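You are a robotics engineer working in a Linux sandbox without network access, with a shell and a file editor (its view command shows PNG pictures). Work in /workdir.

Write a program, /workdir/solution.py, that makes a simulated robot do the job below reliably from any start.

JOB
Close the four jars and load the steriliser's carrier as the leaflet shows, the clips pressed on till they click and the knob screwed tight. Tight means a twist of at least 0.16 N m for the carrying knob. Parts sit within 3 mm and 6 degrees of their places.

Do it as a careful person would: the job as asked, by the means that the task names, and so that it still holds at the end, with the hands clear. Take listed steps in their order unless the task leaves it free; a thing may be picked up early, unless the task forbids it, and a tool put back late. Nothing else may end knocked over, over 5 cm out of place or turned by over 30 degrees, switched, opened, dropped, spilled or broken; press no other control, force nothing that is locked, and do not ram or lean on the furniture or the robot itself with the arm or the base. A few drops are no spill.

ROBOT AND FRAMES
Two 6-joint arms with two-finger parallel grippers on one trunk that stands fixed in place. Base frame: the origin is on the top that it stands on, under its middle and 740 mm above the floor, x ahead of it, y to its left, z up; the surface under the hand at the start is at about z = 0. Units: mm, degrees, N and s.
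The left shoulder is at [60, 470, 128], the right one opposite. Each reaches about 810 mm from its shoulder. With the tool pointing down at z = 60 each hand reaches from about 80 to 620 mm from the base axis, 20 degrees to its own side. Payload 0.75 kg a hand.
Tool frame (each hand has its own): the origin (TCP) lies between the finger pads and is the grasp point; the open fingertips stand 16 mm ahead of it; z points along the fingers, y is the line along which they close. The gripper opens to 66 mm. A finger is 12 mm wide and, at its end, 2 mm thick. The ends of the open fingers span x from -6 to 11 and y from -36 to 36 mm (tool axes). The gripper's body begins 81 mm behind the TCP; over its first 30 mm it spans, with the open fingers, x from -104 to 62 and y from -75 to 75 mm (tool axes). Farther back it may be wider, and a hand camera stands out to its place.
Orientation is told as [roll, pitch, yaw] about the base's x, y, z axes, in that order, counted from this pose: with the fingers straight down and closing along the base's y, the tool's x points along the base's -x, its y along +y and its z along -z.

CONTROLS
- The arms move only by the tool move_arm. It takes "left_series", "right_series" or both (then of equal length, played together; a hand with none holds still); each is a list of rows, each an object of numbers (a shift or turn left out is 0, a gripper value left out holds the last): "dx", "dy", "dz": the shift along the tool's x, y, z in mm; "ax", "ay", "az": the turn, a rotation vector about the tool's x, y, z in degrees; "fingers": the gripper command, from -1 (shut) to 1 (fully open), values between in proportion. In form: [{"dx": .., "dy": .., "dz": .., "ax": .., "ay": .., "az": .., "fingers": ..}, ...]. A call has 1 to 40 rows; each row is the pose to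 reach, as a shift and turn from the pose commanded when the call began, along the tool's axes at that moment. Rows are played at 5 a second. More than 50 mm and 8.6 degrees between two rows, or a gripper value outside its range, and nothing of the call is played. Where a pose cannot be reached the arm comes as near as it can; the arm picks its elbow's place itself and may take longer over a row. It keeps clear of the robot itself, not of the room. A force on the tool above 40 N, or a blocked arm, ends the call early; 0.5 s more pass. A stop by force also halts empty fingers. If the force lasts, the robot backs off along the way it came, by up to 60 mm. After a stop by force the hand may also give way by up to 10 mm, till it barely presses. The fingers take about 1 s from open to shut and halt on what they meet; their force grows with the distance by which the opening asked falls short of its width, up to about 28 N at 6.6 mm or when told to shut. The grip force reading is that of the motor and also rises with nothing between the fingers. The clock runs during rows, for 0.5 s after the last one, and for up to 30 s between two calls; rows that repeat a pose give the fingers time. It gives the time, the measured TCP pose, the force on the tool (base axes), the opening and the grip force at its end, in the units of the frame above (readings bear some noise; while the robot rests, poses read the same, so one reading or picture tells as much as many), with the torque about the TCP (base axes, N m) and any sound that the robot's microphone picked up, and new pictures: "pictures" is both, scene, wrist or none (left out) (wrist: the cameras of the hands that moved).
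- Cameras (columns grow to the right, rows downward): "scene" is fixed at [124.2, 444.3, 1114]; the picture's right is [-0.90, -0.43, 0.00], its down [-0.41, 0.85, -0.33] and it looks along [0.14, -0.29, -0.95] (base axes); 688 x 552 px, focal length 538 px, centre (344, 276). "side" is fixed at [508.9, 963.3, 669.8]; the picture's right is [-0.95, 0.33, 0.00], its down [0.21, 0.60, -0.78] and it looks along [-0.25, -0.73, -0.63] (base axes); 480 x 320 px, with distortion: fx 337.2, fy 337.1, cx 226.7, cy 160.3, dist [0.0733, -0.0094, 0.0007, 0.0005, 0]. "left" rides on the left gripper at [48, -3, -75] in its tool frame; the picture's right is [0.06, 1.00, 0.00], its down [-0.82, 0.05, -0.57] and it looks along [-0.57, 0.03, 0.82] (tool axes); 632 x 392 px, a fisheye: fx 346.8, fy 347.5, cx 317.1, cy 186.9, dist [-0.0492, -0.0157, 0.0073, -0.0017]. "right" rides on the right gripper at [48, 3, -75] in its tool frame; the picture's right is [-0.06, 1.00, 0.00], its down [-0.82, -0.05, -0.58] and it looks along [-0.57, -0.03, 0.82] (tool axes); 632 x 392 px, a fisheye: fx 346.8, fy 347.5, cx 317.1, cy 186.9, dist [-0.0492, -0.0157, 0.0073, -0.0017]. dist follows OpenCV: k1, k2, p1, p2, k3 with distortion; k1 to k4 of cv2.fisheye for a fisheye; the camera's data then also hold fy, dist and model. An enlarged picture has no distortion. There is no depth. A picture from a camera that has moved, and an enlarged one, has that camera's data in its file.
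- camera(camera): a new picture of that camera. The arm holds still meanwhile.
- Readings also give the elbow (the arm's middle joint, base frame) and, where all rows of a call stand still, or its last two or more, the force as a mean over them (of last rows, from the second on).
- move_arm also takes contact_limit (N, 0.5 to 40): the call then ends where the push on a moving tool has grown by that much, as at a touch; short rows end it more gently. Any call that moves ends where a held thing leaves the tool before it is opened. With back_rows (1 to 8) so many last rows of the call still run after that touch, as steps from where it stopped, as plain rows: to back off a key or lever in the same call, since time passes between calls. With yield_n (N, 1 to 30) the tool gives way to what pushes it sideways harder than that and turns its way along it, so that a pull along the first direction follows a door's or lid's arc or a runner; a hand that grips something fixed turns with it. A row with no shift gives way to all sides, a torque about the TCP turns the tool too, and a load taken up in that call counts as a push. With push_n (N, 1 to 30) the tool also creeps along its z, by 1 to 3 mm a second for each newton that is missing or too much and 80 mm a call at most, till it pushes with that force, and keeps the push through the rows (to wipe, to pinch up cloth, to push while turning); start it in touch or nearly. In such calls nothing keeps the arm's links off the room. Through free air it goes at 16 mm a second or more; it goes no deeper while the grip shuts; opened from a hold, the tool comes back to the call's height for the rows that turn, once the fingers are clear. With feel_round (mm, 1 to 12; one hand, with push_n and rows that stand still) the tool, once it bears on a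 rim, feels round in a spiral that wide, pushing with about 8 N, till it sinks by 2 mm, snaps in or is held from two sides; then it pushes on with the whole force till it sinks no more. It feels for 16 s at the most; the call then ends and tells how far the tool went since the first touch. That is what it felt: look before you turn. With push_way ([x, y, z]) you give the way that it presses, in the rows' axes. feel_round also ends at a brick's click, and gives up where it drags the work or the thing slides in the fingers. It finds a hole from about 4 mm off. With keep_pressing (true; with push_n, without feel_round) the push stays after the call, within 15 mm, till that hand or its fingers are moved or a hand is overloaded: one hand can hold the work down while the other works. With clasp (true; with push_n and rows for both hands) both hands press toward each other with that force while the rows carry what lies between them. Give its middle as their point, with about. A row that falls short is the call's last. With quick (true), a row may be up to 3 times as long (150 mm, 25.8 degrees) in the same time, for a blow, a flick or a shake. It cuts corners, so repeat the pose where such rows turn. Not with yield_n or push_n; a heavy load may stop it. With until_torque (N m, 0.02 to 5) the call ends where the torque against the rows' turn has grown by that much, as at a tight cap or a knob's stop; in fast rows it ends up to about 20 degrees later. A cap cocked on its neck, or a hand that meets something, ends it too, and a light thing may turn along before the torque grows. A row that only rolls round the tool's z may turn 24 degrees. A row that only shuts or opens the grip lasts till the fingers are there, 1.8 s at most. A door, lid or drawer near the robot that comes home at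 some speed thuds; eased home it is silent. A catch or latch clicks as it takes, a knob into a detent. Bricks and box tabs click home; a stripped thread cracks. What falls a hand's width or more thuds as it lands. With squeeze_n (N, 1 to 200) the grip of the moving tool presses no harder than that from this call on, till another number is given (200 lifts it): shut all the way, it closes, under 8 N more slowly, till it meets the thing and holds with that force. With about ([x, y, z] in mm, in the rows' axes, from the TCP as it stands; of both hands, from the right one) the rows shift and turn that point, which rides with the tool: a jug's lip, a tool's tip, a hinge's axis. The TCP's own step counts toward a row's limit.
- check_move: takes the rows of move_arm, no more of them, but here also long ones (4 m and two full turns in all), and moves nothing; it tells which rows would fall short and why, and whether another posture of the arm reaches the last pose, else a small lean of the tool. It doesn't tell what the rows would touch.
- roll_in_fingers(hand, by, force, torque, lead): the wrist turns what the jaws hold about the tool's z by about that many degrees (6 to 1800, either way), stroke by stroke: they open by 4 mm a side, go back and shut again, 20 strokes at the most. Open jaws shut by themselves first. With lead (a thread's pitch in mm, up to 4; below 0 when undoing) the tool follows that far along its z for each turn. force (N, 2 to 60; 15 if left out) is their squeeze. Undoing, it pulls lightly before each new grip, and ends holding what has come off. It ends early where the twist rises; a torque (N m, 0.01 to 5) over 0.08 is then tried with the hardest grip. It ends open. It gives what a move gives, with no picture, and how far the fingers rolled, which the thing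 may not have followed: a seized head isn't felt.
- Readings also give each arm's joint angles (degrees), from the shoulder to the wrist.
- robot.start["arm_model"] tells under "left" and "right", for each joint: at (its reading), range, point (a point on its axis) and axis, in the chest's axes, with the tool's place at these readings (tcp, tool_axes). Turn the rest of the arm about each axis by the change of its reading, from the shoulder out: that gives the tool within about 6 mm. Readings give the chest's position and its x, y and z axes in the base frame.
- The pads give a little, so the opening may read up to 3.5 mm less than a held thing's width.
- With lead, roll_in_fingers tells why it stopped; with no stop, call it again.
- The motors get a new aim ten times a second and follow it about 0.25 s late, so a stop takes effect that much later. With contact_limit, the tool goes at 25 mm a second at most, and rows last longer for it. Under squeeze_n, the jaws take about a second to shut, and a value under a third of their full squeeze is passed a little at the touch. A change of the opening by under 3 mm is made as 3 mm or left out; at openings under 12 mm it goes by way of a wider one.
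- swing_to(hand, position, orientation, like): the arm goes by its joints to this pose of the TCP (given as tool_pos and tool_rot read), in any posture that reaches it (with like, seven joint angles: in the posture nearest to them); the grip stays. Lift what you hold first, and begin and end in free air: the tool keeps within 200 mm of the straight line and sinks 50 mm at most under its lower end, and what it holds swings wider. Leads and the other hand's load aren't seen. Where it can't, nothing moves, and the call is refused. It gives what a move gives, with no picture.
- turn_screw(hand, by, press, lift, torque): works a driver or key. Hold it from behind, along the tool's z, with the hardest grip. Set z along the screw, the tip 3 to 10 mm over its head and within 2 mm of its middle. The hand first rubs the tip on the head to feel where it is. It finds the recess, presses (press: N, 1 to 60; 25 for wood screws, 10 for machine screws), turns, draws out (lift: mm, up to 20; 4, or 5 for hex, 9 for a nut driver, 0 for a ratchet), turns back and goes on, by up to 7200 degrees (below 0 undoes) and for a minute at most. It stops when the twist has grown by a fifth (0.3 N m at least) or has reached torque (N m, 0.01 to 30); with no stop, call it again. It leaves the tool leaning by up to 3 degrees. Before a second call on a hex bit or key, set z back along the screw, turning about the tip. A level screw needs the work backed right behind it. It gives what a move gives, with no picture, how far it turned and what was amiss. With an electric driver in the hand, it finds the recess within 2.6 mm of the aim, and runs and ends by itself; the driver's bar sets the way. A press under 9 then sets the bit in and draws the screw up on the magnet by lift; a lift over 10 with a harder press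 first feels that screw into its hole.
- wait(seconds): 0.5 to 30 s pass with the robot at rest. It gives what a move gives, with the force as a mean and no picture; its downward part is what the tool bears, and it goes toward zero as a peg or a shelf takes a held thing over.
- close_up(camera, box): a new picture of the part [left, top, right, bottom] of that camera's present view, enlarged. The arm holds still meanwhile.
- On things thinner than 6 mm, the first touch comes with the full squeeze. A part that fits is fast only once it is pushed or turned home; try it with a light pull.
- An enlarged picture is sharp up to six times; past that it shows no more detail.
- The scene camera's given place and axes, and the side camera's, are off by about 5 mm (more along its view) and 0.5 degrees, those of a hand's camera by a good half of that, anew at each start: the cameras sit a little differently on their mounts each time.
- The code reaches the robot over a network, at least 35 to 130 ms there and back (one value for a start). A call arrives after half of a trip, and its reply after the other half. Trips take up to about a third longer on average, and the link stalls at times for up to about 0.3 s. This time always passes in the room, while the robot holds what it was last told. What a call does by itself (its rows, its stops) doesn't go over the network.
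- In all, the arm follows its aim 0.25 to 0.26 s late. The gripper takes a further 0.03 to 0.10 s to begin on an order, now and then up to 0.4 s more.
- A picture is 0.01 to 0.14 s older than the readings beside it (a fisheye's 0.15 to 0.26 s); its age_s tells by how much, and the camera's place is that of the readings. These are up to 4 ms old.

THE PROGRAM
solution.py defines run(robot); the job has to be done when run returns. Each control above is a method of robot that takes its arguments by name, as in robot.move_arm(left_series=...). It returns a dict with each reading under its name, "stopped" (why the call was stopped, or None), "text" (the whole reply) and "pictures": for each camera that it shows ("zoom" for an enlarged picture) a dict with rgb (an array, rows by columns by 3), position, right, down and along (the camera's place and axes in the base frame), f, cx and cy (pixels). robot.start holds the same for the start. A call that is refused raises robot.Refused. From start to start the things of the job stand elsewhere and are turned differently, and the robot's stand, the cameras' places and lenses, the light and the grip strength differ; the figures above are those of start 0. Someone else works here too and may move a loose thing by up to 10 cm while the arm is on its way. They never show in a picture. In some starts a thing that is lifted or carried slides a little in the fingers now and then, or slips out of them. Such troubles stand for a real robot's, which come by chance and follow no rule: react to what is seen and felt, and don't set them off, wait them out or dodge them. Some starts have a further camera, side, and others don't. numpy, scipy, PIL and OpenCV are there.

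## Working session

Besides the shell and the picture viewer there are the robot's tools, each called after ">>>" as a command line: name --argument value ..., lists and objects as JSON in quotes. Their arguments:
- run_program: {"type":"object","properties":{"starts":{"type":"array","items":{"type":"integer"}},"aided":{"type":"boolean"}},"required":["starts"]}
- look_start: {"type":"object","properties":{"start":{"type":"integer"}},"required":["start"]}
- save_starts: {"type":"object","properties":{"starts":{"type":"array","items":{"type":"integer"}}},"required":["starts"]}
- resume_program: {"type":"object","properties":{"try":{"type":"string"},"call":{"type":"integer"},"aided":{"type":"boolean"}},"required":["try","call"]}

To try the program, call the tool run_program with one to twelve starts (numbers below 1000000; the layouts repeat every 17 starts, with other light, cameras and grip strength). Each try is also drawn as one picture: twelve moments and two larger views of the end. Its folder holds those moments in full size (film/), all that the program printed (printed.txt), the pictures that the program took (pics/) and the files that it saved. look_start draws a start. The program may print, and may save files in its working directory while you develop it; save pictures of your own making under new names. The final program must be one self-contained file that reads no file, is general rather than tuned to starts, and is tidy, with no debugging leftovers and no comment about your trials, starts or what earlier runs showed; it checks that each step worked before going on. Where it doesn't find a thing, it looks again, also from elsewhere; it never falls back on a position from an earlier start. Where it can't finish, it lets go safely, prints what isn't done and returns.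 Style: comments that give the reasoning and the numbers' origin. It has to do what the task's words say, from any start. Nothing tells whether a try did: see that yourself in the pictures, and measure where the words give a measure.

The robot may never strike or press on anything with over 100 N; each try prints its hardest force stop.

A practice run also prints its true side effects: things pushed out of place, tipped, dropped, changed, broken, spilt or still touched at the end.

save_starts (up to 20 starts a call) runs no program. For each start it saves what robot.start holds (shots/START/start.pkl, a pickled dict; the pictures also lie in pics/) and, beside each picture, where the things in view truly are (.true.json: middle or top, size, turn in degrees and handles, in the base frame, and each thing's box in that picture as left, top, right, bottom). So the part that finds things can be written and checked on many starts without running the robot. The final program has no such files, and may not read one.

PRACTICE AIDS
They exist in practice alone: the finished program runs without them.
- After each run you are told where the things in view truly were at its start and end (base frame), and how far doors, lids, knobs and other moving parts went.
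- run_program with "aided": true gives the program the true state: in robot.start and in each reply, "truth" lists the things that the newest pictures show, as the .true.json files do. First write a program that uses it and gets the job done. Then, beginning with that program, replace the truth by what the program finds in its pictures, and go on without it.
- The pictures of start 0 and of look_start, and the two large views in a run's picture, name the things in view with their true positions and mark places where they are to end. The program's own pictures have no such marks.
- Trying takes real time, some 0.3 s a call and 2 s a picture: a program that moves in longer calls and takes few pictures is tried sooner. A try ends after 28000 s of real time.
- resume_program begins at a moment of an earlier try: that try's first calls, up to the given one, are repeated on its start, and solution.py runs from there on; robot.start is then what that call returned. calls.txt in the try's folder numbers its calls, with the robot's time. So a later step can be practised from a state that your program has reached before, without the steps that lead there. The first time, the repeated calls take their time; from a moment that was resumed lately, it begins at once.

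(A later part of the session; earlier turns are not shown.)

```bash
cd /workdir; cat src/i_plan.py src/j_hands.py
```

```text
# ---------------------------------------------------------------------------------------------
# Ways to hold each thing, and which of them the arms can use
# ---------------------------------------------------------------------------------------------

UP = np.array([0.0, 0.0, 1.0])
TIP, TIP_HALF = np.array([3.25, 0.0, 16.0]), 5.0    # the middle and half width of the fingertips' edge


class Grip:
    """The tool's pose on a thing and the width that it meets there.

    Its cost is added to a plan's; some grips only serve to shift a thing, not to seat it. With
    others the fingers are in the way, and the thing has to drop the last millimetres. A light,
    thin part may be met askew, by any of the angles in skews: the closing fingers turn it straight.
    """

    def __init__(self, pose, width, cost=0.0, seats=True, drop=0.0, skews=(0,)):
        self.pose, self.width, self.cost, self.seats, self.drop, self.skews = pose, width, cost, seats, drop, skews
        self.opening = min(FULL_OPENING, width + 13 + max(skews) / 10)

    def swivelled(self, poses, skew):
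        """The thing's poses, turned about the upright through the fingertips."""
        tips = np.moveaxis(apply(poses @ self.pose, [TIP])[..., 0, :], -1, 0)
        return shift(*tips) @ turn("z", skew) @ shift(*-tips) @ poses


def pinch(height, tilt, depth=0.0):
    """Fingers that close along y and reach depth beyond the point at this height on the z axis.

    They lean by tilt; above 0 the camera is on the upper side.
    """
    return shift(0, 0, height) @ turn("y", 180 + tilt) @ shift(0, 0, depth) @ shift(*-TIP)


def pinch_above(floor, tilt):
    """A pinch for low things: the tip's lower corner is at floor, 3 mm beyond the z axis at most."""
    sin, cos = np.sin(np.radians(tilt)), np.cos(np.radians(tilt))
    return shift(-np.clip(tilt / 10, -2, 2) * cos, 0, floor + TIP_HALF * abs(sin)) @ pinch(0, tilt)


def touch(height, tilt):
    """Fingertips that press, with their lower corners, on a level at this height."""
    sin, cos = np.sin(np.radians(tilt)), np.cos(np.radians(tilt))
    return shift(-np.sign(tilt) * TIP_HALF * cos) @ pinch(height + TIP_HALF * abs(sin), tilt)


def seal_grips():
    """A ring squashes when it is gripped across, so it is taken by its tab or by its wall."""
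    # The camera is on the ring's side of the tab, and the hand leans away from the ring if at all.
    grips = [Grip(shift(35.5 + tilt / 40) @ pinch_above(-0.5, tilt), 10) for tilt in (0, 10, 20, 30, 40)]
    # At the wall, the inner finger comes down on the jar's lip, which stands 4 mm above the seat.
    return grips + [Grip(turn("z", around) @ shift(25.85) @ turn("z", side) @ pinch_above(1.5, tilt), 5.5, 0.5, drop=2.5)
                    for around in range(30, 360, 30) for side in (90, -90) for tilt in (0, 15, -15, 30, -30)]


def clip_grips():
    sides = turn("z", [0, 180])     # the camera may be on either side
    # By the ends of the block. At 45 degrees this one grip takes a lying clip and stands it up.
    grips = []
    for angle in (0, 20, 45, 60):
        sin, cos = np.sin(np.radians(angle)), np.cos(np.radians(angle))
        tip = shift(0, -min(angle / 22, 5.5 - TIP_HALF * cos), 3 + TIP_HALF * sin) @ turn("z", 90)
        grips += [Grip(tip @ side @ pinch(0, tilt), 26.2, 0.2, tilt >= -20)
                  for side, tilt in zip(sides, (angle, -angle))]
    tilts = (0, 15, -15, 30, -30, 42, -45)
    # Standing, by the sides of the block.
    grips += [Grip(pinch_above(2, tilt), 14) for tilt in tilts]
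    # Lying, across the bar and the block, or by a leg where nothing else is in reach.
    lying, skews = turn("x", -90), (0, 15, -15, 30, -30)
    grips += [Grip(lying @ shift(0, -5.2) @ side @ pinch_above(-5, tilt), 10.4, 0, False, skews=skews)
              for side in sides for tilt in (*tilts, -55)]
    grips += [Grip(lying @ shift(x, 10) @ turn("z", 90) @ side @ pinch_above(-5, tilt), 3.5, 0.6, False, skews=skews)
              for x in (-31.5, 31.5) for side in sides for tilt in (25, 42, -25, -42, -55)]
    return grips


class Handling:
    """How a kind of thing is moved.

    turns are those about its z axis after which it is the same. It first meets its seat at the
    height mouth above it, and may be set down on the way in the poses of rests.
    """

    def __init__(self, grips, turns, mouth, rests):
        self.grips, self.turns, self.mouth, self.rests = grips, turn("z", turns), mouth, rests
        self.lift = mouth + 10      # so far it is lifted straight out of a place


ROUND, TILTS = np.arange(0, 360, 15), (0, 10, -10, 20, -20, 30, -30, 40, -40)
YAWS = turn("z", np.arange(0, 360, 30))
JAR_HANDLING = Handling(
    # It hangs plumb from its flange. A lying jar is held at its middle, where its weight has no lever.
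    [Grip(pinch(74.5, tilt, 10), 57.2) for tilt in TILTS]
    + [Grip(pinch(42, tilt, 10), 51.4, 0.3, False) for tilt in (45, -45, -60, 90, -90)],
    ROUND, RING_TOP - JAR_FOOT, [np.eye(4)])
HANDLING = {
    **{kind: JAR_HANDLING for kind in JARS},
    SEAL: Handling(seal_grips(), [0], 4, YAWS),
    # The tips stay above the underside of the rim, which comes to lie on the seal.
    LID: Handling([Grip(pinch_above(8, tilt), 57) for tilt in (*TILTS, -50)], ROUND, 7, [np.eye(4)]),
    CLIP: Handling(clip_grips(), [0, 180], 23.4, [*(YAWS @ CLIP_ON_SIDE[0]), *(YAWS[:6] @ CLIP_ON_LEGS[0])]),
    # The wrist's roll turns the knob, so the tool's axis runs through it and leans as little as it can.
    KNOB: Handling([Grip(shift(0, 0, 23) @ turn("y", 180 + tilt), 35.4, min(abs(tilt) / 25, 0.8), abs(tilt) <= 20)
                    for tilt in (*TILTS, 3, -3, 6, -6, 15, -15, -52)], ROUND, STUD_TOP - WASHER_TOP, [np.eye(4)]),
    THERMOMETER: Handling([Grip(pinch(176, tilt, 6), 16.6, 0.3) for tilt in (0, 25, -25)]
                          + [Grip(pinch(150, tilt, 8), 14.6, 0.5 * (tilt < 0) - 0.3 * (tilt / 40) ** 2)
                             for tilt in (45, 60, 75, -45, -60, -75)], ROUND, TUBE_TOP - FLOOR, []),
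}
BACK_OFF = shift(0, 0, -28)     # this far back along the fingers, the open hand is clear of any thing


def posture_cost(arm, tools):
    """How awkward these tool poses are for the arm. The risk of one more move counts as 1."""
    joints = arm.solve(tools)
    _, _, elbow, forearm, wrist, roll = np.moveaxis(joints, -1, 0)
    room = np.minimum(elbow - JOINT_LOW[2], np.min(np.minimum(joints - JOINT_LOW, JOINT_HIGH - joints), -1))
    cost = (0.3 * ((180 - lean(tools)) / 40) ** 2 + 0.4 * np.exp(-np.abs(room) / 6)
            + 0.15 * (forearm / 90) ** 2 + 0.04 * (roll / 160) ** 2 + 0.3 * np.exp(-np.abs(wrist - JOINT_LOW[4]) / 15))
    return np.where(room > 0, cost, np.inf)


def stance_cost(arm, tools, opening, lift, blocks=None):
    """The cost of taking or leaving a thing with the tool at these poses, all of one grip."""
    cost = np.maximum(posture_cost(arm, tools), posture_cost(arm, shift(0, 0, lift) @ tools))
    able = np.isfinite(cost)
    if blocks is not None and able.any():
        # The fingertips may come right down to what the thing lies on, hence the 3 mm.
        passed = shift(0, 0, 3) @ np.array([tools[able], tools[able] @ BACK_OFF, shift(0, 0, lift) @ tools[able]])
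        joints = arm.solve(passed)
        gaps = arm_clearance(arm, joints, hand_balls(opening), blocks, 20).min(0)
        crowding = 0.5 * np.exp(-arm_clearance(arm, joints[0], hand_balls(opening)[24:], blocks, 20).clip(0) / 6)
        cost[able] += np.where((gaps > 1.5) & arm.allows(joints[1]), crowding, np.inf)
    return cost


def turn_costs(arm, handling, grip, poses, blocks, picking=False):
    """The cost of a grip for each of its skews, each of a thing's poses and each of its turns."""
    return np.array([stance_cost(arm, grip.swivelled(poses[:, None] @ handling.turns, skew) @ grip.pose,
                                 grip.opening, handling.lift, blocks) + grip.cost / 2 + abs(skew) / 40
                     for skew in (grip.skews if picking else [0])])


def grip_costs(arms, handling, poses, blocks=None, picking=False):
    """For each of a thing's poses, each arm and each grip, the cost at the best of its turns."""
    return np.moveaxis([[turn_costs(arm, handling, grip, poses, blocks, picking).min((0, 2))
                         for grip in handling.grips] for arm in arms], 2, 0)


def best_turn(arm, thing, grip, pose, blocks, picking=False):
    """Of the poses in which the thing is the same, the one that suits the arm best, and the skew."""
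    handling = HANDLING[thing.kind]
    costs = turn_costs(arm, handling, grip, pose[None], blocks, picking)[:, 0]
    if not np.isfinite(costs.min()):
        raise Trouble(f"the {arm.side} hand has no room for the {thing.kind.name}")
    skew, best = np.unravel_index(costs.argmin(), costs.shape)
    return pose @ handling.turns[best], grip.skews[skew]


def free_spots(blocks):
    """Places on the table with room for any of the things and the fingers, and how crowded they are."""
    spots = grid(np.arange(110, 540, 40), np.arange(-440, 441, 40), [0])
    room = beside(spots[:, :1], spots[:, 1:2], np.array(blocks).T).min(1)
    return spots[room > 55], 0.6 * np.exp(-(room[room > 55] - 55) / 25)


def plan(arms, thing, seat, blocks, seat_blocks, failures):
    """The first move of the cheapest way to a seat: arm, grip, and where to (None for the seat).

    Where no one grip will do, the thing is set down on the table on the way, up to three times.
    Obstacles are checked only at those stops that the cheapest way comes to use. failures holds
    the pairs of arm and grip that have gone wrong; others get their turn first.
    """
    handling = HANDLING[thing.kind]
    poses = np.array([thing.pose, seat])
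    costs = np.vstack([grip_costs(arms, handling, poses[:1], blocks, picking=True),
                       1.5 * grip_costs(arms, handling, poses[1:], seat_blocks)])
    costs[1] += [0 if grip.seats else np.inf for grip in handling.grips]
    costs += [[0.2 * failures.count((arm, grip)) ** 2 for grip in handling.grips] for arm in arms]
    crowding = np.zeros(2)
    if np.min(costs[0] + costs[1]) > 1 and len(handling.rests):
        spots, crowded = free_spots(blocks)
        stops = (shift(*spots.T)[:, None] @ np.array(handling.rests)).reshape(-1, 4, 4)
        poses, costs = np.vstack([poses, stops]), np.vstack([costs, grip_costs(arms, handling, stops) + 0.05])
        costs[2:] += np.tile(clear_of_table(handling), (len(spots), 1))[:, None]
        crowding = np.append(crowding, np.repeat(crowded, len(handling.rests)))
    unchecked = np.isfinite(costs) & (np.arange(len(poses)) > 1)[:, None, None]
    while True:
        remaining = np.where(np.arange(len(poses)) == 1, 0, np.inf)
        for _ in range(4):
            onward = costs + (remaining + crowding)[:, None, None]
            totals = 1 + costs + onward.min(0)
            remaining = np.minimum(remaining, totals.min((1, 2)))
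        if not np.isfinite(remaining[0]):
            raise Trouble(f"no arm can bring the {thing.kind.name} to its place")
        way, moves = [0], []
        while way[-1] != 1:
            moves.append(np.unravel_index(totals[way[-1]].argmin(), totals.shape[1:]))
            way.append(onward[:, moves[-1][0], moves[-1][1]].argmin())
        doubtful = [(a, g, stop) for (a, g), *ends in zip(moves, way, way[1:]) for stop in ends if unchecked[stop, a, g]]
        if not doubtful:
            log('plan',[(arms[a].side,int(g),round(180-float(lean(poses[n]@handling.grips[g].pose))),poses[n][:2,3].round().tolist()) for (a,g),n in zip(moves,way[1:])],round(remaining[0],2))  # DEV
            return arms[moves[0][0]], handling.grips[moves[0][1]], None if way[1] == 1 else poses[way[1]]
        for a, g, stop in doubtful:
            # Checking the next best stops along with it takes hardly longer.
            batch = np.append(np.argsort(np.where(unchecked[:, a, g], onward[:, a, g], np.inf))[:25], stop)
            batch = batch[unchecked[batch, a, g]]
            if len(batch):
                costs[batch, a, g] = turn_costs(arms[a], handling, handling.grips[g], poses[batch], blocks)[0].min(1)
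                unchecked[batch, a, g] = False


def clear_of_table(handling):
    """For each rest and grip, 0 if the hand stays above the table and else an endless cost."""
    tools = shift(0, 0, 3) @ np.array(handling.rests)[:, None] @ handling.turns
    return np.transpose([np.where(clearance(carried(tools @ grip.pose, hand_balls(grip.opening)), []).max(1) > 1.5,
                                  0, np.inf) for grip in handling.grips])


# ---------------------------------------------------------------------------------------------
# Taking things and putting them down
# ---------------------------------------------------------------------------------------------

def vantage(arm, tool, points, balls, blocks, mask):
    """The posture in free air, close to this tool pose, from which the camera best sees the points.

    mask is the camera's view with the fingers, and what they hold, marked as hidden.
    """
    aside, back, up = grid([0, 12, 25, 40, 60, 80], [0, 30, 55], [0, 15, 35, 60, 90, 120]).T
    tools = shift(0, 0, up) @ tool @ shift(aside, 0, -back)
    postures, way = arm.solve(tools), length(tools[:, :3, 3] - tool[:3, 3])
    able = arm.allows(postures) & (arm_clearance(arm, postures, balls, blocks) > 14)
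    if not able.any():
        raise Trouble(f"the {arm.side} hand has no room to look")
    local = apply(inverse(arm.camera(postures)), points)
    seen = mask.shows(mask.at(np.eye(4)).pixels(local), 12).mean(1)
    return postures[np.argmax(np.where(able, seen - way / 450, -np.inf))]


class Load:
    """A thing in a hand. held is its pose in the tool frame, width the opening that it left."""

    PIVOT = TIP - [0, 0, 6]     # the middle of what the pads touch

    def __init__(self, arm, thing, grip, held):
        self.arm, self.thing, self.grip, self.held, self.width = arm, thing, grip, held, arm.opening
        self.handling = HANDLING[thing.kind]
        self.origin = self.pose

    @property
    def pose(self):
        return self.arm.tool() @ self.held

    def balls(self):
        points = apply(self.held, self.thing.kind.points[::4])
        return np.vstack([hand_balls(self.width), np.column_stack([points, np.full(len(points), 2)])])

    def masked(self, view):
        """The view without the held thing; a seal hides only what lies behind its ring."""
        if self.thing.kind is SEAL:
            for part in turn("z", np.arange(0, 360, 20)):
                view.hide(apply(self.pose @ part, grid([21.5, 29.5], [-5, 5], [0, 4])), 2)
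            view.hide(apply(self.pose, grid([26, 40], [-6, 6], [0, 4])), 2)
        else:
            view.hide(apply(self.pose, self.thing.kind.points), 4)
        return view

    def look(self, usual, spread, wide):
        """Fit the thing in a picture of the hand, and tell whether it is there.

        Much of it is hidden by the fingers, and a free fit would wander along the line of sight.
        So it is held to the usual doubt, unless the wide one clearly fits better.
        """
        arm, self.thing.pose = self.arm, self.pose
        view = arm.picture(self.thing.points, 40)
        shape = self.thing.shape_from(view.eye)
        view = view.at(inverse(arm.tool()) @ view.pose)
        fits = []
        for reach, doubt in ((1, usual), (spread, wide)):
            swings = [turn(axis, times * size) for axis, size in zip("yz", doubt[4:]) for times in (0, -1, 1, -2, 2)]
            guesses = shift(*self.PIVOT) @ np.array(swings) @ shift(*-self.PIVOT) @ self.held
            fits.append(locate(shape, view, guesses, about(self.PIVOT, self.held, doubt), reach, 1,
                               np.eye(3)[:, [0, 2, 1]], centred=True))
        fit = fits[int(fits[1].score > fits[0].score + 0.06)]
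        log('in hand',self.thing.kind.name,gap(fit.pose,self.held),'score %.2f %.2f seen %.2f'%(fits[0].score,fits[1].score,fit.seen),'open',arm.opening,'WIDE %s'%'!' if fit is fits[1] else gap(fits[1].pose,self.held));show(view,shape,fit.pose)  # DEV
        if fit.score > 0.4:
            self.held = fit.pose
        return fit.score > 0.4

    def check(self):
        """See whether the thing has slid along the pads, swung on them or slipped out."""
        if abs(self.arm.opening - self.width) > 4 or not self.look([0.4, 0.3, 0.4, 0.4, 1, 0.5], 10, [4, 1, 4, 2, 6, 3]):
            raise Trouble(f"the {self.thing.kind.name} is no longer held as it was")


class Hands(Bench):
    """Moves one thing at a time, and measures it with the hand camera at every step."""

    def __init__(self, robot):
        super().__init__(robot)
        self.load = None

    def pillars(self, thing):
        """What may stand between a camera and the thing that it looks at."""
        return [(*other.pose[:2, 3], 27, other.points[:, 2].max()) for other in self.all(*JARS, LID)
                if lean(other.pose) < 10 and length((other.pose - thing.pose)[:2, 3]) > 20]

    def fit(self, arm, thing, spread, settled=False):
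        """Fit the thing within spread mm of where it is thought to be, in a new picture.

        The height of a settled thing is known, which counts where only a part of it is in sight.
        """
        view = arm.picture(thing.points, 30 + 2 * spread)
        view = self.load.masked(view) if self.load else view
        shape, pillars = thing.shape_from(view.eye), self.pillars(thing)
        yaws = [0] if lean(thing.pose) < 10 and thing.kind not in (SEAL, CLIP, CARRIER) else [0, -spread / 2, spread / 2]
        guesses = [nudge(thing.pose, [0, 0, z, 0, 0, yaw]) for z in ([0] if settled else [0, -2, 2]) for yaw in yaws]
        pivot = apply(thing.pose, [shape.edges[:, POINT].mean(0)])[0]
        doubt = [spread, spread, 0.8, 0.5, 0.5, 4] if settled else [3, 3, 2, 1.5, 1.5, 4]
        fit = locate(shape, view, guesses, about(pivot, thing.pose, doubt), spread, max(0.7, spread / 10),
                     pillars=pillars, centred=settled)
        log('measure',thing.kind.name,'moved',gap(fit.pose,thing.pose),'score %.2f seen %.2f'%(fit.score,fit.seen));show(view,shape,fit.pose,pillars)  # DEV
        return fit

    def measure(self, arm, thing, spread, settled=False):
        """The thing's pose. Where it isn't found at once, it is looked for farther round."""
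        for reach in (spread, 2 * spread + 4):
            fit = self.fit(arm, thing, reach, settled)
            if fit.score > thing.kind.enough[1] and fit.seen > 0.2:
                return fit.pose
        raise Lost(thing)

    def go_to(self, arm, tool):
        self.go_by_joints(arm, arm.solve(tool))

    def go_by_joints(self, arm, posture):
        arm.go(route(arm, posture, *self.bulk(arm)))

    def bulk(self, arm):
        """The balls that ride with this hand, and the blocks that they have to keep clear of."""
        if self.load:
            return self.load.balls(), self.blocks(self.load.thing)
        return hand_balls(arm.opening), self.blocks()

    def look_at(self, arm, thing, tool, spread, settled=False):
        """Measure a thing from close to this tool pose."""
        mask = arm.without_fingers(arm.lens, arm.opening)
        points = apply(thing.pose, thing.shape_from((tool @ arm.mount)[:3, 3] + 60 * UP).edges[:, POINT])
        self.go_by_joints(arm, vantage(arm, tool, points, *self.bulk(arm), self.load.masked(mask) if self.load else mask))
        return self.measure(arm, thing, spread, settled)

    def take(self, arm, thing, grip, blocks):
        """Grip the thing and lift it out of its place."""
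        self.use(arm)
        arm.set_fingers(grip.opening)
        thing.pose, skew = best_turn(arm, thing, grip, thing.pose, blocks, picking=True)
        thing.pose = self.look_at(arm, thing, grip.swivelled(thing.pose, skew) @ grip.pose, 14)
        tool = grip.swivelled(thing.pose, skew) @ grip.pose
        self.go_to(arm, tool @ BACK_OFF)
        # Someone may have moved it since, so one last look before the fingers go down round it.
        fit = self.fit(arm, thing, 1.5, settled=True)
        if fit.seen > 0.2 and fit.score < 0.6 * thing.kind.enough[1]:
            raise Lost(thing)
        arm.settle(tool, TIP, -tool[:3, 2], (1.2, 1.2, 1.3))
        arm.set_fingers(0)
        load = Load(arm, thing, grip, inverse(arm.tool()) @ tool @ inverse(grip.pose))
        log('gripped',arm.opening,arm.reply[arm.side+'_finger_force'],'skew',skew,'off',to_six(load.held@grip.pose))  # DEV
        # The closing fingers centre the thing, and square it to their pads.
        if abs(arm.opening - grip.width) > 6 or not load.look([0.6, 2, 0.6, 0.7, 0.7, 3], 4, [2, 2, 2, 3, 3, 5]):
            self.open_up(arm, grip.opening)
            raise Trouble(f"the {thing.kind.name} was missed")
        self.load = load
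        self.lift(load.handling.lift)

    def lift(self, height):
        arm = self.load.arm
        arm.go(arm.line(shift(0, 0, height) @ arm.tool()), pace=10)

    def carry(self, place, blocks, hosts=()):
        """Bring the load to just above its place. Tells the tool's pose for it at the place.

        Of the hosts that the load is to sit on, the first that shows is measured from nearly the
        same posture, so that what errors the arm has left cancel out.
        """
        load, arm = self.load, self.load.arm
        lift = shift(0, 0, load.handling.lift)
        place, _ = best_turn(arm, load.thing, load.grip, place, blocks)
        for host in hosts:
            try:
                pose = self.look_at(arm, host, lift @ place @ inverse(load.held), 3, settled=True)
            except Lost:
                if host is hosts[-1]:
                    raise
                continue
            place = shift(*apply(pose @ inverse(host.pose), [place[:3, 3]])[0] - place[:3, 3]) @ place
            host.pose[:2, 3] = pose[:2, 3]
            break
        self.go_to(arm, lift @ place @ inverse(load.held))
        load.check()
        return place @ inverse(load.held)

    def lower(self, tool, mouth, to=-1.5):
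        """Lower the load through the mouth of its place; tells how far above the place it stopped."""
        arm, foot = self.load.arm, self.load.held[:3, 3]
        arm.settle(shift(0, 0, mouth + 3) @ tool, foot, UP, (0.6, 0.6, 2.0))
        for height in np.linspace(mouth + 3, to, int((mouth + 3 - to) / 10) + 2)[1:]:
            stopped = arm.advance(shift(0, 0, height) @ tool)
            log('  down',round(height,1),arm.miss(tool, foot),arm.reply[arm.side+'_wrist_force'],arm.reply['stopped'],arm.reply.get('heard'))  # DEV
            if stopped:
                raise Trouble(f"the {arm.side} arm was stopped: {stopped}")
            # The arm gives by about 1 mm for each newton, so lagging by 7 mm means a light touch.
            if arm.miss(tool, foot)[2] > height + 7:
                break
        return arm.miss(tool, foot)[2]

    @staticmethod
    def open_up(arm, opening):
        arm.set_fingers(opening)
        arm.go(arm.line(arm.tool() @ BACK_OFF), pace=10)

    def let_go(self):
        load, self.load = self.load, None
        load.thing.pose = load.pose
        self.open_up(load.arm, load.grip.opening)

    def put_back(self):
        """Free the hand: the place that the load came from is known to have room for it."""
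        load, arm = self.load, self.load.arm
        arm.set_fingers(0)
        if arm.opening < load.width - 4:
            self.load, load.thing.pose = None, load.pose
            raise Lost(load.thing)
        tool = load.origin @ inverse(load.held)
        self.go_to(arm, shift(0, 0, load.handling.lift) @ tool)
        self.lower(tool, load.handling.mouth, 0)
        self.let_go()

    def reach_over(self, arm, tools, opening, blocks, costs=0):
        """Choose the handiest of these tool poses, and bring the hand to just above it."""
        costs = stance_cost(arm, tools, opening, 18, blocks) + costs
        if not np.isfinite(costs.min()):
            raise Trouble(f"the {arm.side} hand has no room")
        arm.set_fingers(opening)
        self.go_to(arm, shift(0, 0, 18) @ tools[costs.argmin()])
        return tools[costs.argmin()]
```

```bash
cd /workdir; cat src/k_job.py dev/rec.py dev/lib.py dev/p3.py /tmp/sub.py
```

```text
# ---------------------------------------------------------------------------------------------
# The job
# ---------------------------------------------------------------------------------------------

# The knob drops 3.5 mm over its stud before the thread begins; it sinks by 1.25 mm a turn.
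THREAD, PITCH = 8.5, 1.25
TIGHT = 0.42    # N m as read: twice what is asked, with the wrist's friction on top


class Seat:
    """A place for one thing, given in the carrier's frame. In a stack it is centred on the seat below."""

    def __init__(self, kind, local, below=None):
        self.kind, self.local, self.below, self.thing = kind, local, below, None

    @property
    def stack(self):
        return [self.below.thing, *self.below.stack] if self.below else []

    def pose(self, carrier):
        pose = carrier.pose @ self.local
        if self.below:
            pose[:2, 3] = self.below.thing.pose[:2, 3]
        return pose

    def miss(self, thing, carrier):
        """A thing's shift from this seat along the seat's axes, and its turn about the upright."""
        local = inverse(self.pose(carrier)) @ thing.pose
        return local[:3, 3], wrap(bearing(local[:3, 0]), 360 / len(HANDLING[self.kind].turns))


def leaflet_steps():
    """The leaflet's steps in their order, each a list of seats that may be filled in any order.

    Its view from above, with the tube at the top, gives each jar's ring and each seal's tab, and
    has all clips lie crosswise.
    """
    stacks = []
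    for jar, ring, tab in zip(JARS, (135, 45, 225, 315), (135, 45, 45, 135)):
        foot, stack = turn("z", ring) @ shift(RING_RADIUS, 0, JAR_FOOT) @ turn("z", -ring), [None]
        for kind, height, yaw in ((jar, 0, 0), (SEAL, 77, tab), (LID, 74.1, 0), (CLIP, 91.1, 0)):
            stack.append(Seat(kind, foot @ shift(0, 0, height) @ turn("z", yaw), stack[-1]))
        stacks.append(stack[1:])
    return [*map(list, zip(*stacks)), [Seat(KNOB, shift(0, 0, WASHER_TOP))], [Seat(THERMOMETER, shift(0, TUBE_Y, FLOOR))]]


def askew(tools, direction):
    """A cost for fingers that do not close along this direction."""
    return 2 * np.sin(np.radians(bearing(tools[:, :3, 1]) - bearing(direction))) ** 2


def all_round(pose, make, *arguments):
    """The tool poses that make() gives for each tilt, at each turn about the pose's z axis."""
    height, *rest = arguments
    return ((pose @ turn("z", ROUND))[:, None] @ np.array([make(height, tilt, *rest) for tilt in TILTS])).reshape(-1, 4, 4)


class Job(Hands):
    SPARE_TRIES = 8     # for each step of the leaflet

    def __init__(self, robot):
        super().__init__(robot)
        self.steps = leaflet_steps()
        self.failures = []      # (thing, arm, grip) of the moves that went wrong
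        self.move = None
        self.tight = False

    @property
    def carrier(self):
        return self.all(CARRIER)[0]

    @property
    def seated(self):
        return [seat.thing for step in self.steps for seat in step if seat.thing]

    def loose(self, kind):
        return [thing for thing in self.all(kind) if thing not in self.seated]

    # ----- one thing

    def choose(self, seats):
        """The next thing and its seat: as few things as possible should have to change hands."""
        things = list(dict.fromkeys(thing for seat in seats for thing in self.loose(seat.kind)))
        handling = HANDLING[seats[0].kind]
        places = np.array([seat.pose(self.carrier) for seat in seats])
        at_things = grip_costs(self.arms, handling, np.array([thing.pose for thing in things]))
        costs = np.minimum(at_things[:, None] + 1.5 * grip_costs(self.arms, handling, places), 4).min(3)
        for (i, thing), (j, seat) in itertools.product(enumerate(things), enumerate(seats)):
            costs[i, j] += 1e3 * (thing.kind is not seat.kind) + 2 * sum(failed is thing for failed, *_ in self.failures)
            # One that lies askew on a seat has to be seen to before another is put there.
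            costs[i, j] -= 100 * (length((thing.pose - places[j])[:2, 3]) < 35)
        pairs = zip(*optimize.linear_sum_assignment(costs.min(2)))
        i, j = min(pairs, key=lambda pair: np.min(costs[pair] + [arm in self.parked for arm in self.arms]))
        return things[i], seats[j]

    def fetch(self, thing, seat):
        """Get the thing into a grip that can seat it, by way of the table where it needs another."""
        for _ in range(6):
            under = [other for other in self.seated if length((other.pose - thing.pose)[:2, 3]) < 20]
            here, there = self.blocks(thing, *under), self.blocks(thing, *seat.stack)
            self.move = thing, None, None
            arm, grip, stop = plan(self.arms, thing, seat.pose(self.carrier), here, there,
                                   [failure[1:] for failure in self.failures])
            self.move = thing, arm, grip
            self.take(arm, thing, grip, here)
            if stop is None:
                return
            self.lower(self.carry(stop, here), 0)
            self.let_go()
        raise Trouble(f"the {thing.kind.name} does not get to its place")

    def put_in(self, seat):
        """Lower the load into its seat. Where it lands on the rim, it is lifted and aimed anew."""
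        load = self.load
        hosts = [thing for thing in (*seat.stack, self.carrier) if thing.kind is not LID]   # glass hardly shows
        for _ in range(3):
            tool = self.carry(seat.pose(self.carrier), self.blocks(load.thing, *seat.stack), hosts)
            self.cur=(tool,seat);snap(self)  # DEV
            mouth = load.handling.mouth
            if seat.kind is KNOB:
                if self.lower(tool, mouth, THREAD - 4) < mouth + 2 and self.start_thread(tool):
                    return tool
            elif self.lower(tool, mouth, load.grip.drop - 1.5) < max(0.6 * mouth, load.grip.drop + 4.5):
                return tool
            load.arm.go(load.arm.line(shift(0, 0, load.handling.lift) @ tool), pace=10)
        raise Trouble(f"the {seat.kind.name} does not go in")

    def fill(self, thing, seat):
        self.fetch(thing, seat)
        arm = self.load.arm
        tool = self.put_in(seat)
        self.let_go()
        if seat.kind is not KNOB:
            thing.pose = self.look_at(arm, thing, tool, 5)
            offset, _ = seat.miss(thing, self.carrier)
            log('LET GO',thing.kind.name,*seat.miss(thing,self.carrier),lean(thing.pose));truth(thing.kind.name,thing.middle)  # DEV
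            # A seal or a clip stands high, and may lean, until it is pressed.
            high, leaning = (7, 9) if seat.kind in (SEAL, CLIP) else (4.5, 3.5)
            if length(offset[:2]) > 4.5 or abs(offset[2]) > high or lean(thing.pose) > leaning:
                raise Trouble(f"the {thing.kind.name} sits askew")
        if seat.kind is SEAL:
            self.press_seal(arm, thing, seat, tool)
        if seat.kind is CLIP:
            self.press_clip(arm, thing, seat, tool)
        seat.thing = thing
        log('PLACED',thing.kind.name,*seat.miss(thing,self.carrier),lean(thing.pose),'t',arm.reply['t']);truth(thing.kind.name,thing.middle);snap(self)  # DEV

    # ----- seals and clips

    def press(self, arm, thing, seat, top, opening, direction, forces):
        """Press with the fingertips on the thing's top, harder step by step; tells if it snapped."""
        flat = shift(*thing.pose[:2, 3], seat.pose(self.carrier)[2, 3]) @ turn("z", bearing(direction))
        tools = all_round(flat, touch, top)
        tool = self.reach_over(arm, tools, opening, self.blocks(thing, *seat.stack), askew(tools, direction))
        arm.settle(shift(0, 0, 8) @ tool, TIP, UP, (0.8, 0.8, 2))
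        arm.advance(shift(0, 0, -2) @ tool)
        for force in forces:
            log('  press',arm.miss(tool,TIP),arm.reply[arm.side+'_wrist_force'],arm.reply['stopped'],arm.reply.get('heard'))  # DEV
            if arm.reply["stopped"] or arm.reply.get("heard"):
                break
            arm.bear_down(force)
        log('  press',arm.miss(tool,TIP),arm.reply[arm.side+'_wrist_force'],arm.reply['stopped'],arm.reply.get('heard'))  # DEV
        snapped = "snap" in (arm.reply.get("heard") or "")
        arm.go(arm.line(shift(0, 0, 20) @ tool), pace=10)
        return snapped

    def square_seal(self, arm, seal, seat):
        """Pinch seal and flange together. That centres the seal, and the jar is turned with its tab."""
        axis = shift(*seal.pose[:2, 3] / 2 + seat.below.thing.pose[:2, 3] / 2, JAR_FOOT)
        tools = all_round(axis, pinch, 74.5, 2)
        on_tab = askew(tools, seal.pose[:3, 0]) < 0.4       # within 27 degrees of it
        tool = self.reach_over(arm, tools, FULL_OPENING, self.blocks(seal, *seat.stack),
                               np.where(on_tab, np.inf, askew(tools, seal.pose[:3, 2])))
        arm.settle(tool, TIP, UP, (1.2, 1.2, 1.3))
        arm.set_fingers(0)
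        _, yaw = seat.miss(seal, self.carrier)
        arm.advance(axis @ turn("z", -yaw) @ inverse(axis) @ tool)
        seal.pose = axis @ turn("z", -yaw) @ inverse(axis) @ seal.pose
        self.open_up(arm, FULL_OPENING)

    def press_seal(self, arm, seal, seat, tool):
        """A seal rests on the lip's chamfer until it is pushed down on both sides, with some 10 N."""
        for done in range(4):
            if lean(seal.pose) > 2.2 or abs(seat.miss(seal, self.carrier)[1]) > 2.5:
                self.square_seal(arm, seal, seat)
                seal.pose = self.look_at(arm, seal, tool, 4)
            self.press(arm, seal, seat, 4, 50, seal.pose[:3, 2], [9, 9])
            seal.pose = self.look_at(arm, seal, tool, 4)
            log('PRESSED',*seat.miss(seal,self.carrier),lean(seal.pose));truth('seal',seal.middle)  # DEV
            if lean(seal.pose) < 1.3 + 0.4 * done and abs(seat.miss(seal, self.carrier)[1]) < 2.5 + 0.5 * done:
                return
        raise Trouble("the seal does not lie flat")

    def press_clip(self, arm, clip, seat, tool):
        """Press till it snaps. It cannot be shifted afterwards, so it has to sit true before."""
        seal = seat.stack[1]
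        for _ in range(3):
            seat.below.thing.pose[:2, 3] = seal.pose[:2, 3] = self.measure(arm, seal, 3, settled=True)[:2, 3]
            offset, yaw = seat.miss(clip, self.carrier)
            log('CLIP',offset,yaw,lean(clip.pose))  # DEV
            if abs(offset[1]) > 2 or abs(yaw) > 3:
                raise Trouble("the clip sits askew")
            # The robot ends a push at 40 N.
            if self.press(arm, clip, seat, 10.4, 0, clip.pose[:3, 1], [4] * 10):
                clip.pose = seat.pose(self.carrier)
                return
            arm.set_fingers(50)
            clip.pose = self.look_at(arm, clip, tool, 5)
        raise Trouble("the clip does not snap on")

    # ----- the knob

    @staticmethod
    def stroke(arm, tool):
        """The readings between which the wrist rolls the knob.

        A leaning tool tips its pads as it rolls, and is rolled only as far as keeps that under 11 degrees.
        """
        tilt = 180 - lean(tool)
        if tilt < 11:
            return -150, 150
        half = np.degrees(np.arcsin(np.sin(np.radians(11)) / np.sin(np.radians(tilt))))
        return np.clip(arm.solve(tool)[5] + [-half, half], -160, 160)

    @staticmethod
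    def twist(arm):
        """The torque on the wrist's last joint. Its friction makes up about 0.05 N m of it."""
        return abs(arm.read_pose(arm.reply)[:3, 2] @ arm.reply[arm.side + "_wrist_torque"])

    def screw(self, arm, last):
        """Roll the gripped knob on to this reading of the wrist; tells whether it has come tight."""
        while last - arm.joints[5] > 8:
            # With 14 N the pads slip at about 0.35 N m, which spares the thread when the knob seats.
            arm.set_fingers(0, 14)
            for part in np.diff(np.linspace(arm.aim[5], last, int((last - arm.aim[5]) / 100) + 2)):
                stopped = arm.roll(part, 15, until_torque=0.15)
                log('  roll',arm.joints[5].round(1),round(self.twist(arm),2),arm.tool()[:3,3],arm.reply[arm.side+'_wrist_force'],stopped,arm.reply.get('heard'))  # DEV
                if stopped or self.twist(arm) > 0.2:
                    break
            else:
                return False
            # The soft wrist gives 0.16 N m a degree, so single degrees dose the last twist.
            arm.set_fingers(0)
            for _ in range(12):
                stopped = arm.roll(1, 2)
                log('  tighten',arm.joints[5].round(1),round(self.twist(arm),2),stopped,arm.reply.get('heard'))  # DEV
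                if stopped:
                    raise Trouble(f"the {arm.side} arm was stopped: {stopped}")
                if self.twist(arm) > TIGHT:
                    return True
        return False

    def start_thread(self, tool):
        """Give the knob a first turn, and try with a light pull whether the thread has taken."""
        arm = self.load.arm
        self.screw(arm, self.stroke(arm, tool)[1])
        before = arm.tool()[2, 3]
        arm.bear_down(-11)      # 4 N of this only take back the push
        log('PULL',arm.tool()[2,3]-before,arm.reply[arm.side+'_wrist_force'],arm.opening)  # DEV
        held = arm.tool()[2, 3] - before < 2.5
        arm.bear_down(7)
        if not held:
            arm.set_fingers(0)
        return held

    def tighten_knob(self):
        """Screw the knob down stroke by stroke, with the hand following it."""
        seat, handling = self.steps[4][0], HANDLING[KNOB]
        knob, place, blocks = seat.thing, seat.pose(self.carrier), self.blocks(seat.thing)
        costs = grip_costs(self.arms, handling, place[None], blocks)[0] + [2 * grip.cost for grip in handling.grips]
        best = np.unravel_index(costs.argmin(), costs.shape)
        arm, grip = self.arms[best[0]], handling.grips[best[1]]
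        self.use(arm)
        arm.set_fingers(grip.opening)
        tool = best_turn(arm, knob, grip, place, blocks)[0] @ grip.pose
        knob.pose = self.look_at(arm, knob, tool, 4)
        tool = shift(*(knob.pose - place)[:2, 3]) @ tool
        first, last = self.stroke(arm, tool)
        height = np.clip(knob.pose[2, 3] - WASHER_TOP, 0, THREAD)
        for done in range(int(1.5 * THREAD / PITCH * 360 / (last - first))):
            start = arm.tool(np.append(arm.solve(shift(0, 0, height) @ tool)[:5], first))
            if done:
                arm.go([np.append(arm.joints[:5], first)])
            else:
                self.go_to(arm, start @ BACK_OFF)
            arm.settle(start, [0, 0, 0], UP, (0.7, 0.7, 2))
            tight = self.screw(arm, last)
            arm.set_fingers(grip.opening)
            height = max(0, height - PITCH * (last - first) / 360)
            if tight:
                self.open_up(arm, grip.opening)
                knob.pose[2, 3] = WASHER_TOP + height
                knob.pose = self.look_at(arm, knob, tool, 4)
                log('TIGHT',done,height,knob.pose[:3,3],'t',arm.reply['t']);snap(self)  # DEV
                if knob.pose[2, 3] > WASHER_TOP + 4.5:
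                    raise Trouble("the knob is stuck above its washer")
                return
        raise Trouble("the knob does not come tight")

    # ----- the whole job

    def attempt(self, action, tries):
        """Do something, and after each trouble put things in order and try again."""
        trouble = None
        for _ in range(tries):
            try:
                self.recover(trouble)
                return action()
            except Trouble as new:
                print("Trouble:", new)
                log('TROUBLE',new,_tb.format_exc().splitlines()[-6:-1:2]);snap(self)  # DEV
                trouble = new
                if self.move:
                    self.failures.append(self.move)
                    self.move = None
        raise trouble

    def recover(self, trouble):
        """Free the hand, and find what has been lost."""
        if self.load:
            self.put_back()
        if not isinstance(trouble, Lost):
            return
        if trouble.thing in (self.carrier, *self.seated):
            self.follow_carrier()
        else:
            self.things.remove(trouble.thing)
            self.lost.append(trouble.thing)
            self.survey([trouble.thing.kind], [trouble.thing.middle * [1, 1, 0]])

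    def follow_carrier(self):
        """Find the carrier where it has been pushed to; what stands in it has gone along."""
        self.clear_view()
        pose = self.carrier.pose
        for spread, step, yaws in ((120, 4, np.arange(-40, 41, 4)), (4, 0.8, [0, -2, 2])):
            view = self.close_up(apply(pose, CARRIER.points * (1 + spread / 107)))
            fit = locate(CARRIER_SHAPE, view, pose @ turn("z", yaws), [8, 8, 1, 0.2, 0.2, 5], spread, step)
            pose = levelled(fit.pose)
        log('carrier now',gap(pose,self.carrier.pose),fit.score)  # DEV
        if fit.score < 0.4:
            raise Lost(self.carrier)
        move = pose @ inverse(self.carrier.pose)
        for thing in (self.carrier, *self.seated):
            thing.pose = move @ thing.pose

    def fill_next(self, step):
        seats = [seat for seat in step if seat.thing is None]
        if not any(self.loose(seat.kind) for seat in seats):
            self.survey([seat.kind for seat in seats])
            if not any(self.loose(seat.kind) for seat in seats):
                raise Trouble(f"no {seats[0].kind.name} is to be found")
        self.fill(*self.choose(seats))
        self.move, self.failures = None, []

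    def work(self):
        if not self.things:  # DEV
          self.attempt(self.set_up, 3);snap(self)  # DEV
          for t in self.things: log(t.kind.name,to_six(t.pose))  # DEV
        for step in self.steps:
            while any(seat.thing is None for seat in step):
                self.attempt(functools.partial(self.fill_next, step), self.SPARE_TRIES)
            if step[0].kind is KNOB and not self.tight:
                self.attempt(self.tighten_knob, 3)
                self.tight = True


def run(robot):
    job = Job(robot)
    job.work()
    for arm in job.arms:
        job.park(arm)


# ---- development harness (not part of the solution)
import pickle as _pk, time as _tm, traceback as _tb
np.set_printoptions(suppress=True,precision=2,linewidth=220)
def _strip(r):
    if not isinstance(r,dict): return r
    r=dict(r)
    if r.get('pictures'): r['pictures']={k:{a:b for a,b in v.items() if a!='rgb'} for k,v in r['pictures'].items()}
    return r
class _Rec:
    def __init__(s,robot):
        s._r=robot;s.start=robot.start;s.Refused=robot.Refused;s.calls=[];s.truth=robot.start.get('truth')
    def __getattr__(s,name):
        f=getattr(s._r,name)
        def g(**k):
            try: r=f(**k)
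            except s.Refused as e:
                s.calls.append((name,k,('refused',str(e))));log('REFUSED',name,str(e)[:300]);raise
            s.calls.append((name,k,_strip(r)))
            if r.get('truth'): s.truth=r['truth']
            return r
        return g
_out=None;_rec=None;_t0=_tm.time();SAVE={}
def log(*a):
    global _out
    if _out is None: _out=open('out.txt','w')
    print(f'[{len(_rec.calls)+_base if _rec else 0}]',*a,file=_out,flush=True)
def show(view,shape,pose,pillars=(),tag=''):
    im=view.rgb.copy();e,c,fr=shape.outline(view,pose,pillars)
    for u,f in zip(view.pixels(apply(pose,e[:,:3])),fr):
        if np.all(np.abs(u)<5000): cv2.circle(im,(int(u[0]*8),int(u[1]*8)),10 if f else 6,(255,0,255) if f else (0,255,255),-1,cv2.LINE_AA,3)
    cv2.putText(im,f'{len(_rec.calls)+_base} {tag}',(5,30),0,1,(255,255,0),2)
    global _n;_n+=1
    cv2.imwrite(f'v{len(_rec.calls)+_base:04d}_{_n:03d}.jpg',im[...,::-1])
    SAVE.setdefault('views',[]).append((len(_rec.calls)+_base,pack(view),pose,pillars))
def pack(view): return dict(view.__dict__,layers={},rgb=cv2.imencode('.png',view.rgb)[1],hidden=np.packbits(view.hidden))
_n=0;_base=0
def snap(job):
    K={id(k):k.name for k in KINDS};T={id(t):i for i,t in enumerate(job.things)}
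    class P(_pk.Pickler):
        def persistent_id(s,o):
            if isinstance(o,Kind): return ('kind',o.name)
            if isinstance(o,_Rec): return ('robot',)
            if isinstance(o,Handling): return ('handling',next(k.name for k in HANDLING if HANDLING[k] is o))
            if isinstance(o,type) and o.__name__ in globals() and globals()[o.__name__] is o: return ('class',o.__name__)
        def reducer_override(s,o):
            if type(o).__name__ in('Arm','View','Thing','Lead','Job','Hands','Seat','Grip','Load'): return (object.__new__,(type(o),),{k:v for k,v in o.__dict__.items() if k!='layers'})
            return NotImplemented
    with open(f's{len(_rec.calls)+_base:04d}.snap','wb') as f: P(f).dump(job)
def restore(run,call):
    global _base;_base=call
    class U(_pk.Unpickler):
        def persistent_load(s,p): return _rec if p[0]=='robot' else globals()[p[1]] if p[0]=='class' else (lambda k:HANDLING[k] if p[0]=='handling' else k)(next(k for k in KINDS if k.name==p[1]))
    job=U(open(f'/workdir/runs/{run}/s{call:04d}.snap','rb')).load()
    for v in [job.scene]+[a.lens for a in job.arms]: v.layers={}
    return job
def truth(name,near):
    ts=[t for t in (_rec.truth or []) if name.split()[-1] in t['name']]
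    if ts: t=min(ts,key=lambda t:length(np.array(t['centre'])-near));log('   truth',t['name'],t['centre'],t['yaw'],t['tilt'],t['foot_top_z'])
_run=run
def run(robot):
    global _rec
    _rec=_Rec(robot)
    try: _run(_rec)
    except Exception:
        log(_tb.format_exc());print(_tb.format_exc()[-400:])
    finally:
        log('real time',round(_tm.time()-_t0),'cpu',round(_tm.process_time()))
        _pk.dump((_strip(robot.start),_rec.calls,SAVE),open('rec.pkl','wb'))
import pickle,glob,sys,time,os
from PIL import Image
exec(''.join(open(f).read() for f in sorted(glob.glob('/workdir/src/[a-z]_*.py'))))
np.set_printoptions(suppress=True,precision=2,linewidth=220)
def load(d): return pickle.load(open(d+'/rec.pkl','rb'))
def rpy(p,r):
    T=shift(*p);T[:3,:3]=Rotation.from_euler('xyz',r,degrees=True).as_matrix();return T@FINGERS_DOWN
def dots(view,P,im=None,sc=1,col=(255,0,0),r=1):
    if im is None: im=cv2.resize(view.rgb,None,fx=sc,fy=sc,interpolation=cv2.INTER_CUBIC)
    sc=im.shape[1]/view.rgb.shape[1]
    for u in view.pixels(P):
        if np.all(np.abs(u)<5000): cv2.circle(im,(int((u[0]+.5)*sc*8-4),int((u[1]+.5)*sc*8-4)),int(8*r),col,-1,cv2.LINE_AA,3)
    return im
def sheet(ims,f,cols,w=None):
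    if w: ims=[cv2.resize(i,(w,int(i.shape[0]*w/i.shape[1])),interpolation=cv2.INTER_AREA) for i in ims]
    H=max(i.shape[0] for i in ims);W=max(i.shape[1] for i in ims);o=np.zeros((H*((len(ims)-1)//cols+1),W*cols,3),np.uint8)
    for k,i in enumerate(ims): o[k//cols*H:k//cols*H+i.shape[0],k%cols*W:k%cols*W+i.shape[1]]=i if i.ndim==3 else i[...,None]
    Image.fromarray(o).save(f)
def stitched(S):
    v=View(S['scene']);big=np.zeros((552*3,688*3,3),np.uint8);c=v.centre*3
    for t in S['tiles']:
        w=View(t);k=3*v.focal[0]/w.focal[0];x,y=np.rint((c-k*w.centre)/3).astype(int).clip(0)
        g=v.rgb[y:y+184,x:x+229].mean()/w.rgb.mean()
        cv2.warpAffine(np.clip(w.rgb*g,0,255).astype(np.uint8),np.array([[k,0,c[0]-k*w.centre[0]],[0,k,c[1]-k*w.centre[1]]]),big.shape[1::-1],big,cv2.INTER_LINEAR,cv2.BORDER_TRANSPARENT)
    return View(dict(S['scene'],rgb=big,f=v.focal[0]*3,cx=c[0],cy=c[1]))
def log(*a): print(*a)
SAVE={}
def views(run):
    out=[]
    for call,d,pose,pil in load('/workdir/runs/'+run)[2]['views']:
        v=object.__new__(View);v.__dict__.update(d);v.rgb=cv2.imdecode(d['rgb'],1);v.layers={}
        v.hidden=np.unpackbits(d['hidden'])[:v.rgb.shape[0]*v.rgb.shape[1]].reshape(v.rgb.shape[:2])>0
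        out.append((call,v,pose,pil))
    return out
import json
def pic(f):
    d=json.load(open(f+'.json'));d['rgb']=np.array(Image.open(f+'.png').convert('RGB'));return d
def loadsnap(f):
    class U(pickle.Unpickler):
        def persistent_load(s,p): return None if p[0]=='robot' else globals()[p[1]] if p[0]=='class' else (lambda k:HANDLING[k] if p[0]=='handling' else k)(next(k for k in KINDS if k.name==p[1]))
    job=U(open(f,'rb')).load()
    for v in [job.scene]+[a.lens for a in job.arms]: v.layers={}
    return job
def show(*a,**k): pass
exec(open('dev/lib.py').read())
D=pickle.load(open('/tmp/det.pkl','rb'));K={k.name:k for k in KINDS}
for s in (list(map(int,sys.argv[1:])) or sorted(D)):
    st=pickle.load(open(f'shots/{s%17}/start.pkl','rb'))
    b=Job(type('R',(),{'start':st}));b.things=[Thing(K[n],p) for n,p in D[s]];print('==',s);b.searched=True
    if not b.all(CARRIER): print([n for n,p in D[s]]);continue
    for t in b.things:
        z={'seal':16,'thermometer':6}.get(t.kind.name,0)
        if lean(t.pose)<10: t.pose=shift(0,0,z)@levelled(t.pose)
        elif t.kind is CLIP: t.pose[2,3]=7
    for step in b.steps:
        while 1:
            seats=[x for x in step if x.thing is None and (not x.below or x.below.thing) and b.loose(x.kind)]
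            if not seats: break
            t0=time.time();t,seat=b.choose(seats);P=seat.pose(b.carrier);out=[]
            log=lambda *a: out.append(a)
            try: plan(b.arms,t,P,b.blocks(t),b.blocks(t,*seat.stack),[])
            except Trouble as e: print(t.kind.name,t.pose[:2,3].round(),e)
            if out and (out[0][2]>3.2 or t.kind in(KNOB,THERMOMETER) or time.time()-t0>5): print(t.kind.name,t.pose[:2,3].round(),*out[0],round(time.time()-t0,1))
            t.pose=P;seat.thing=t
def sub(f,a,b,n=1):
    f='/workdir/src/'+f
    s=open(f).read();assert s.count(a)>=1,(f,a);open(f,'w').write(s.replace(a,b) if n==0 else s.replace(a,b,n))
def cut(f,a,b,new):
    f='/workdir/src/'+f
    s=open(f).read();i=s.index(a);j=s.index(b,i) if b else len(s);open(f,'w').write(s[:i]+new+s[j:])
```

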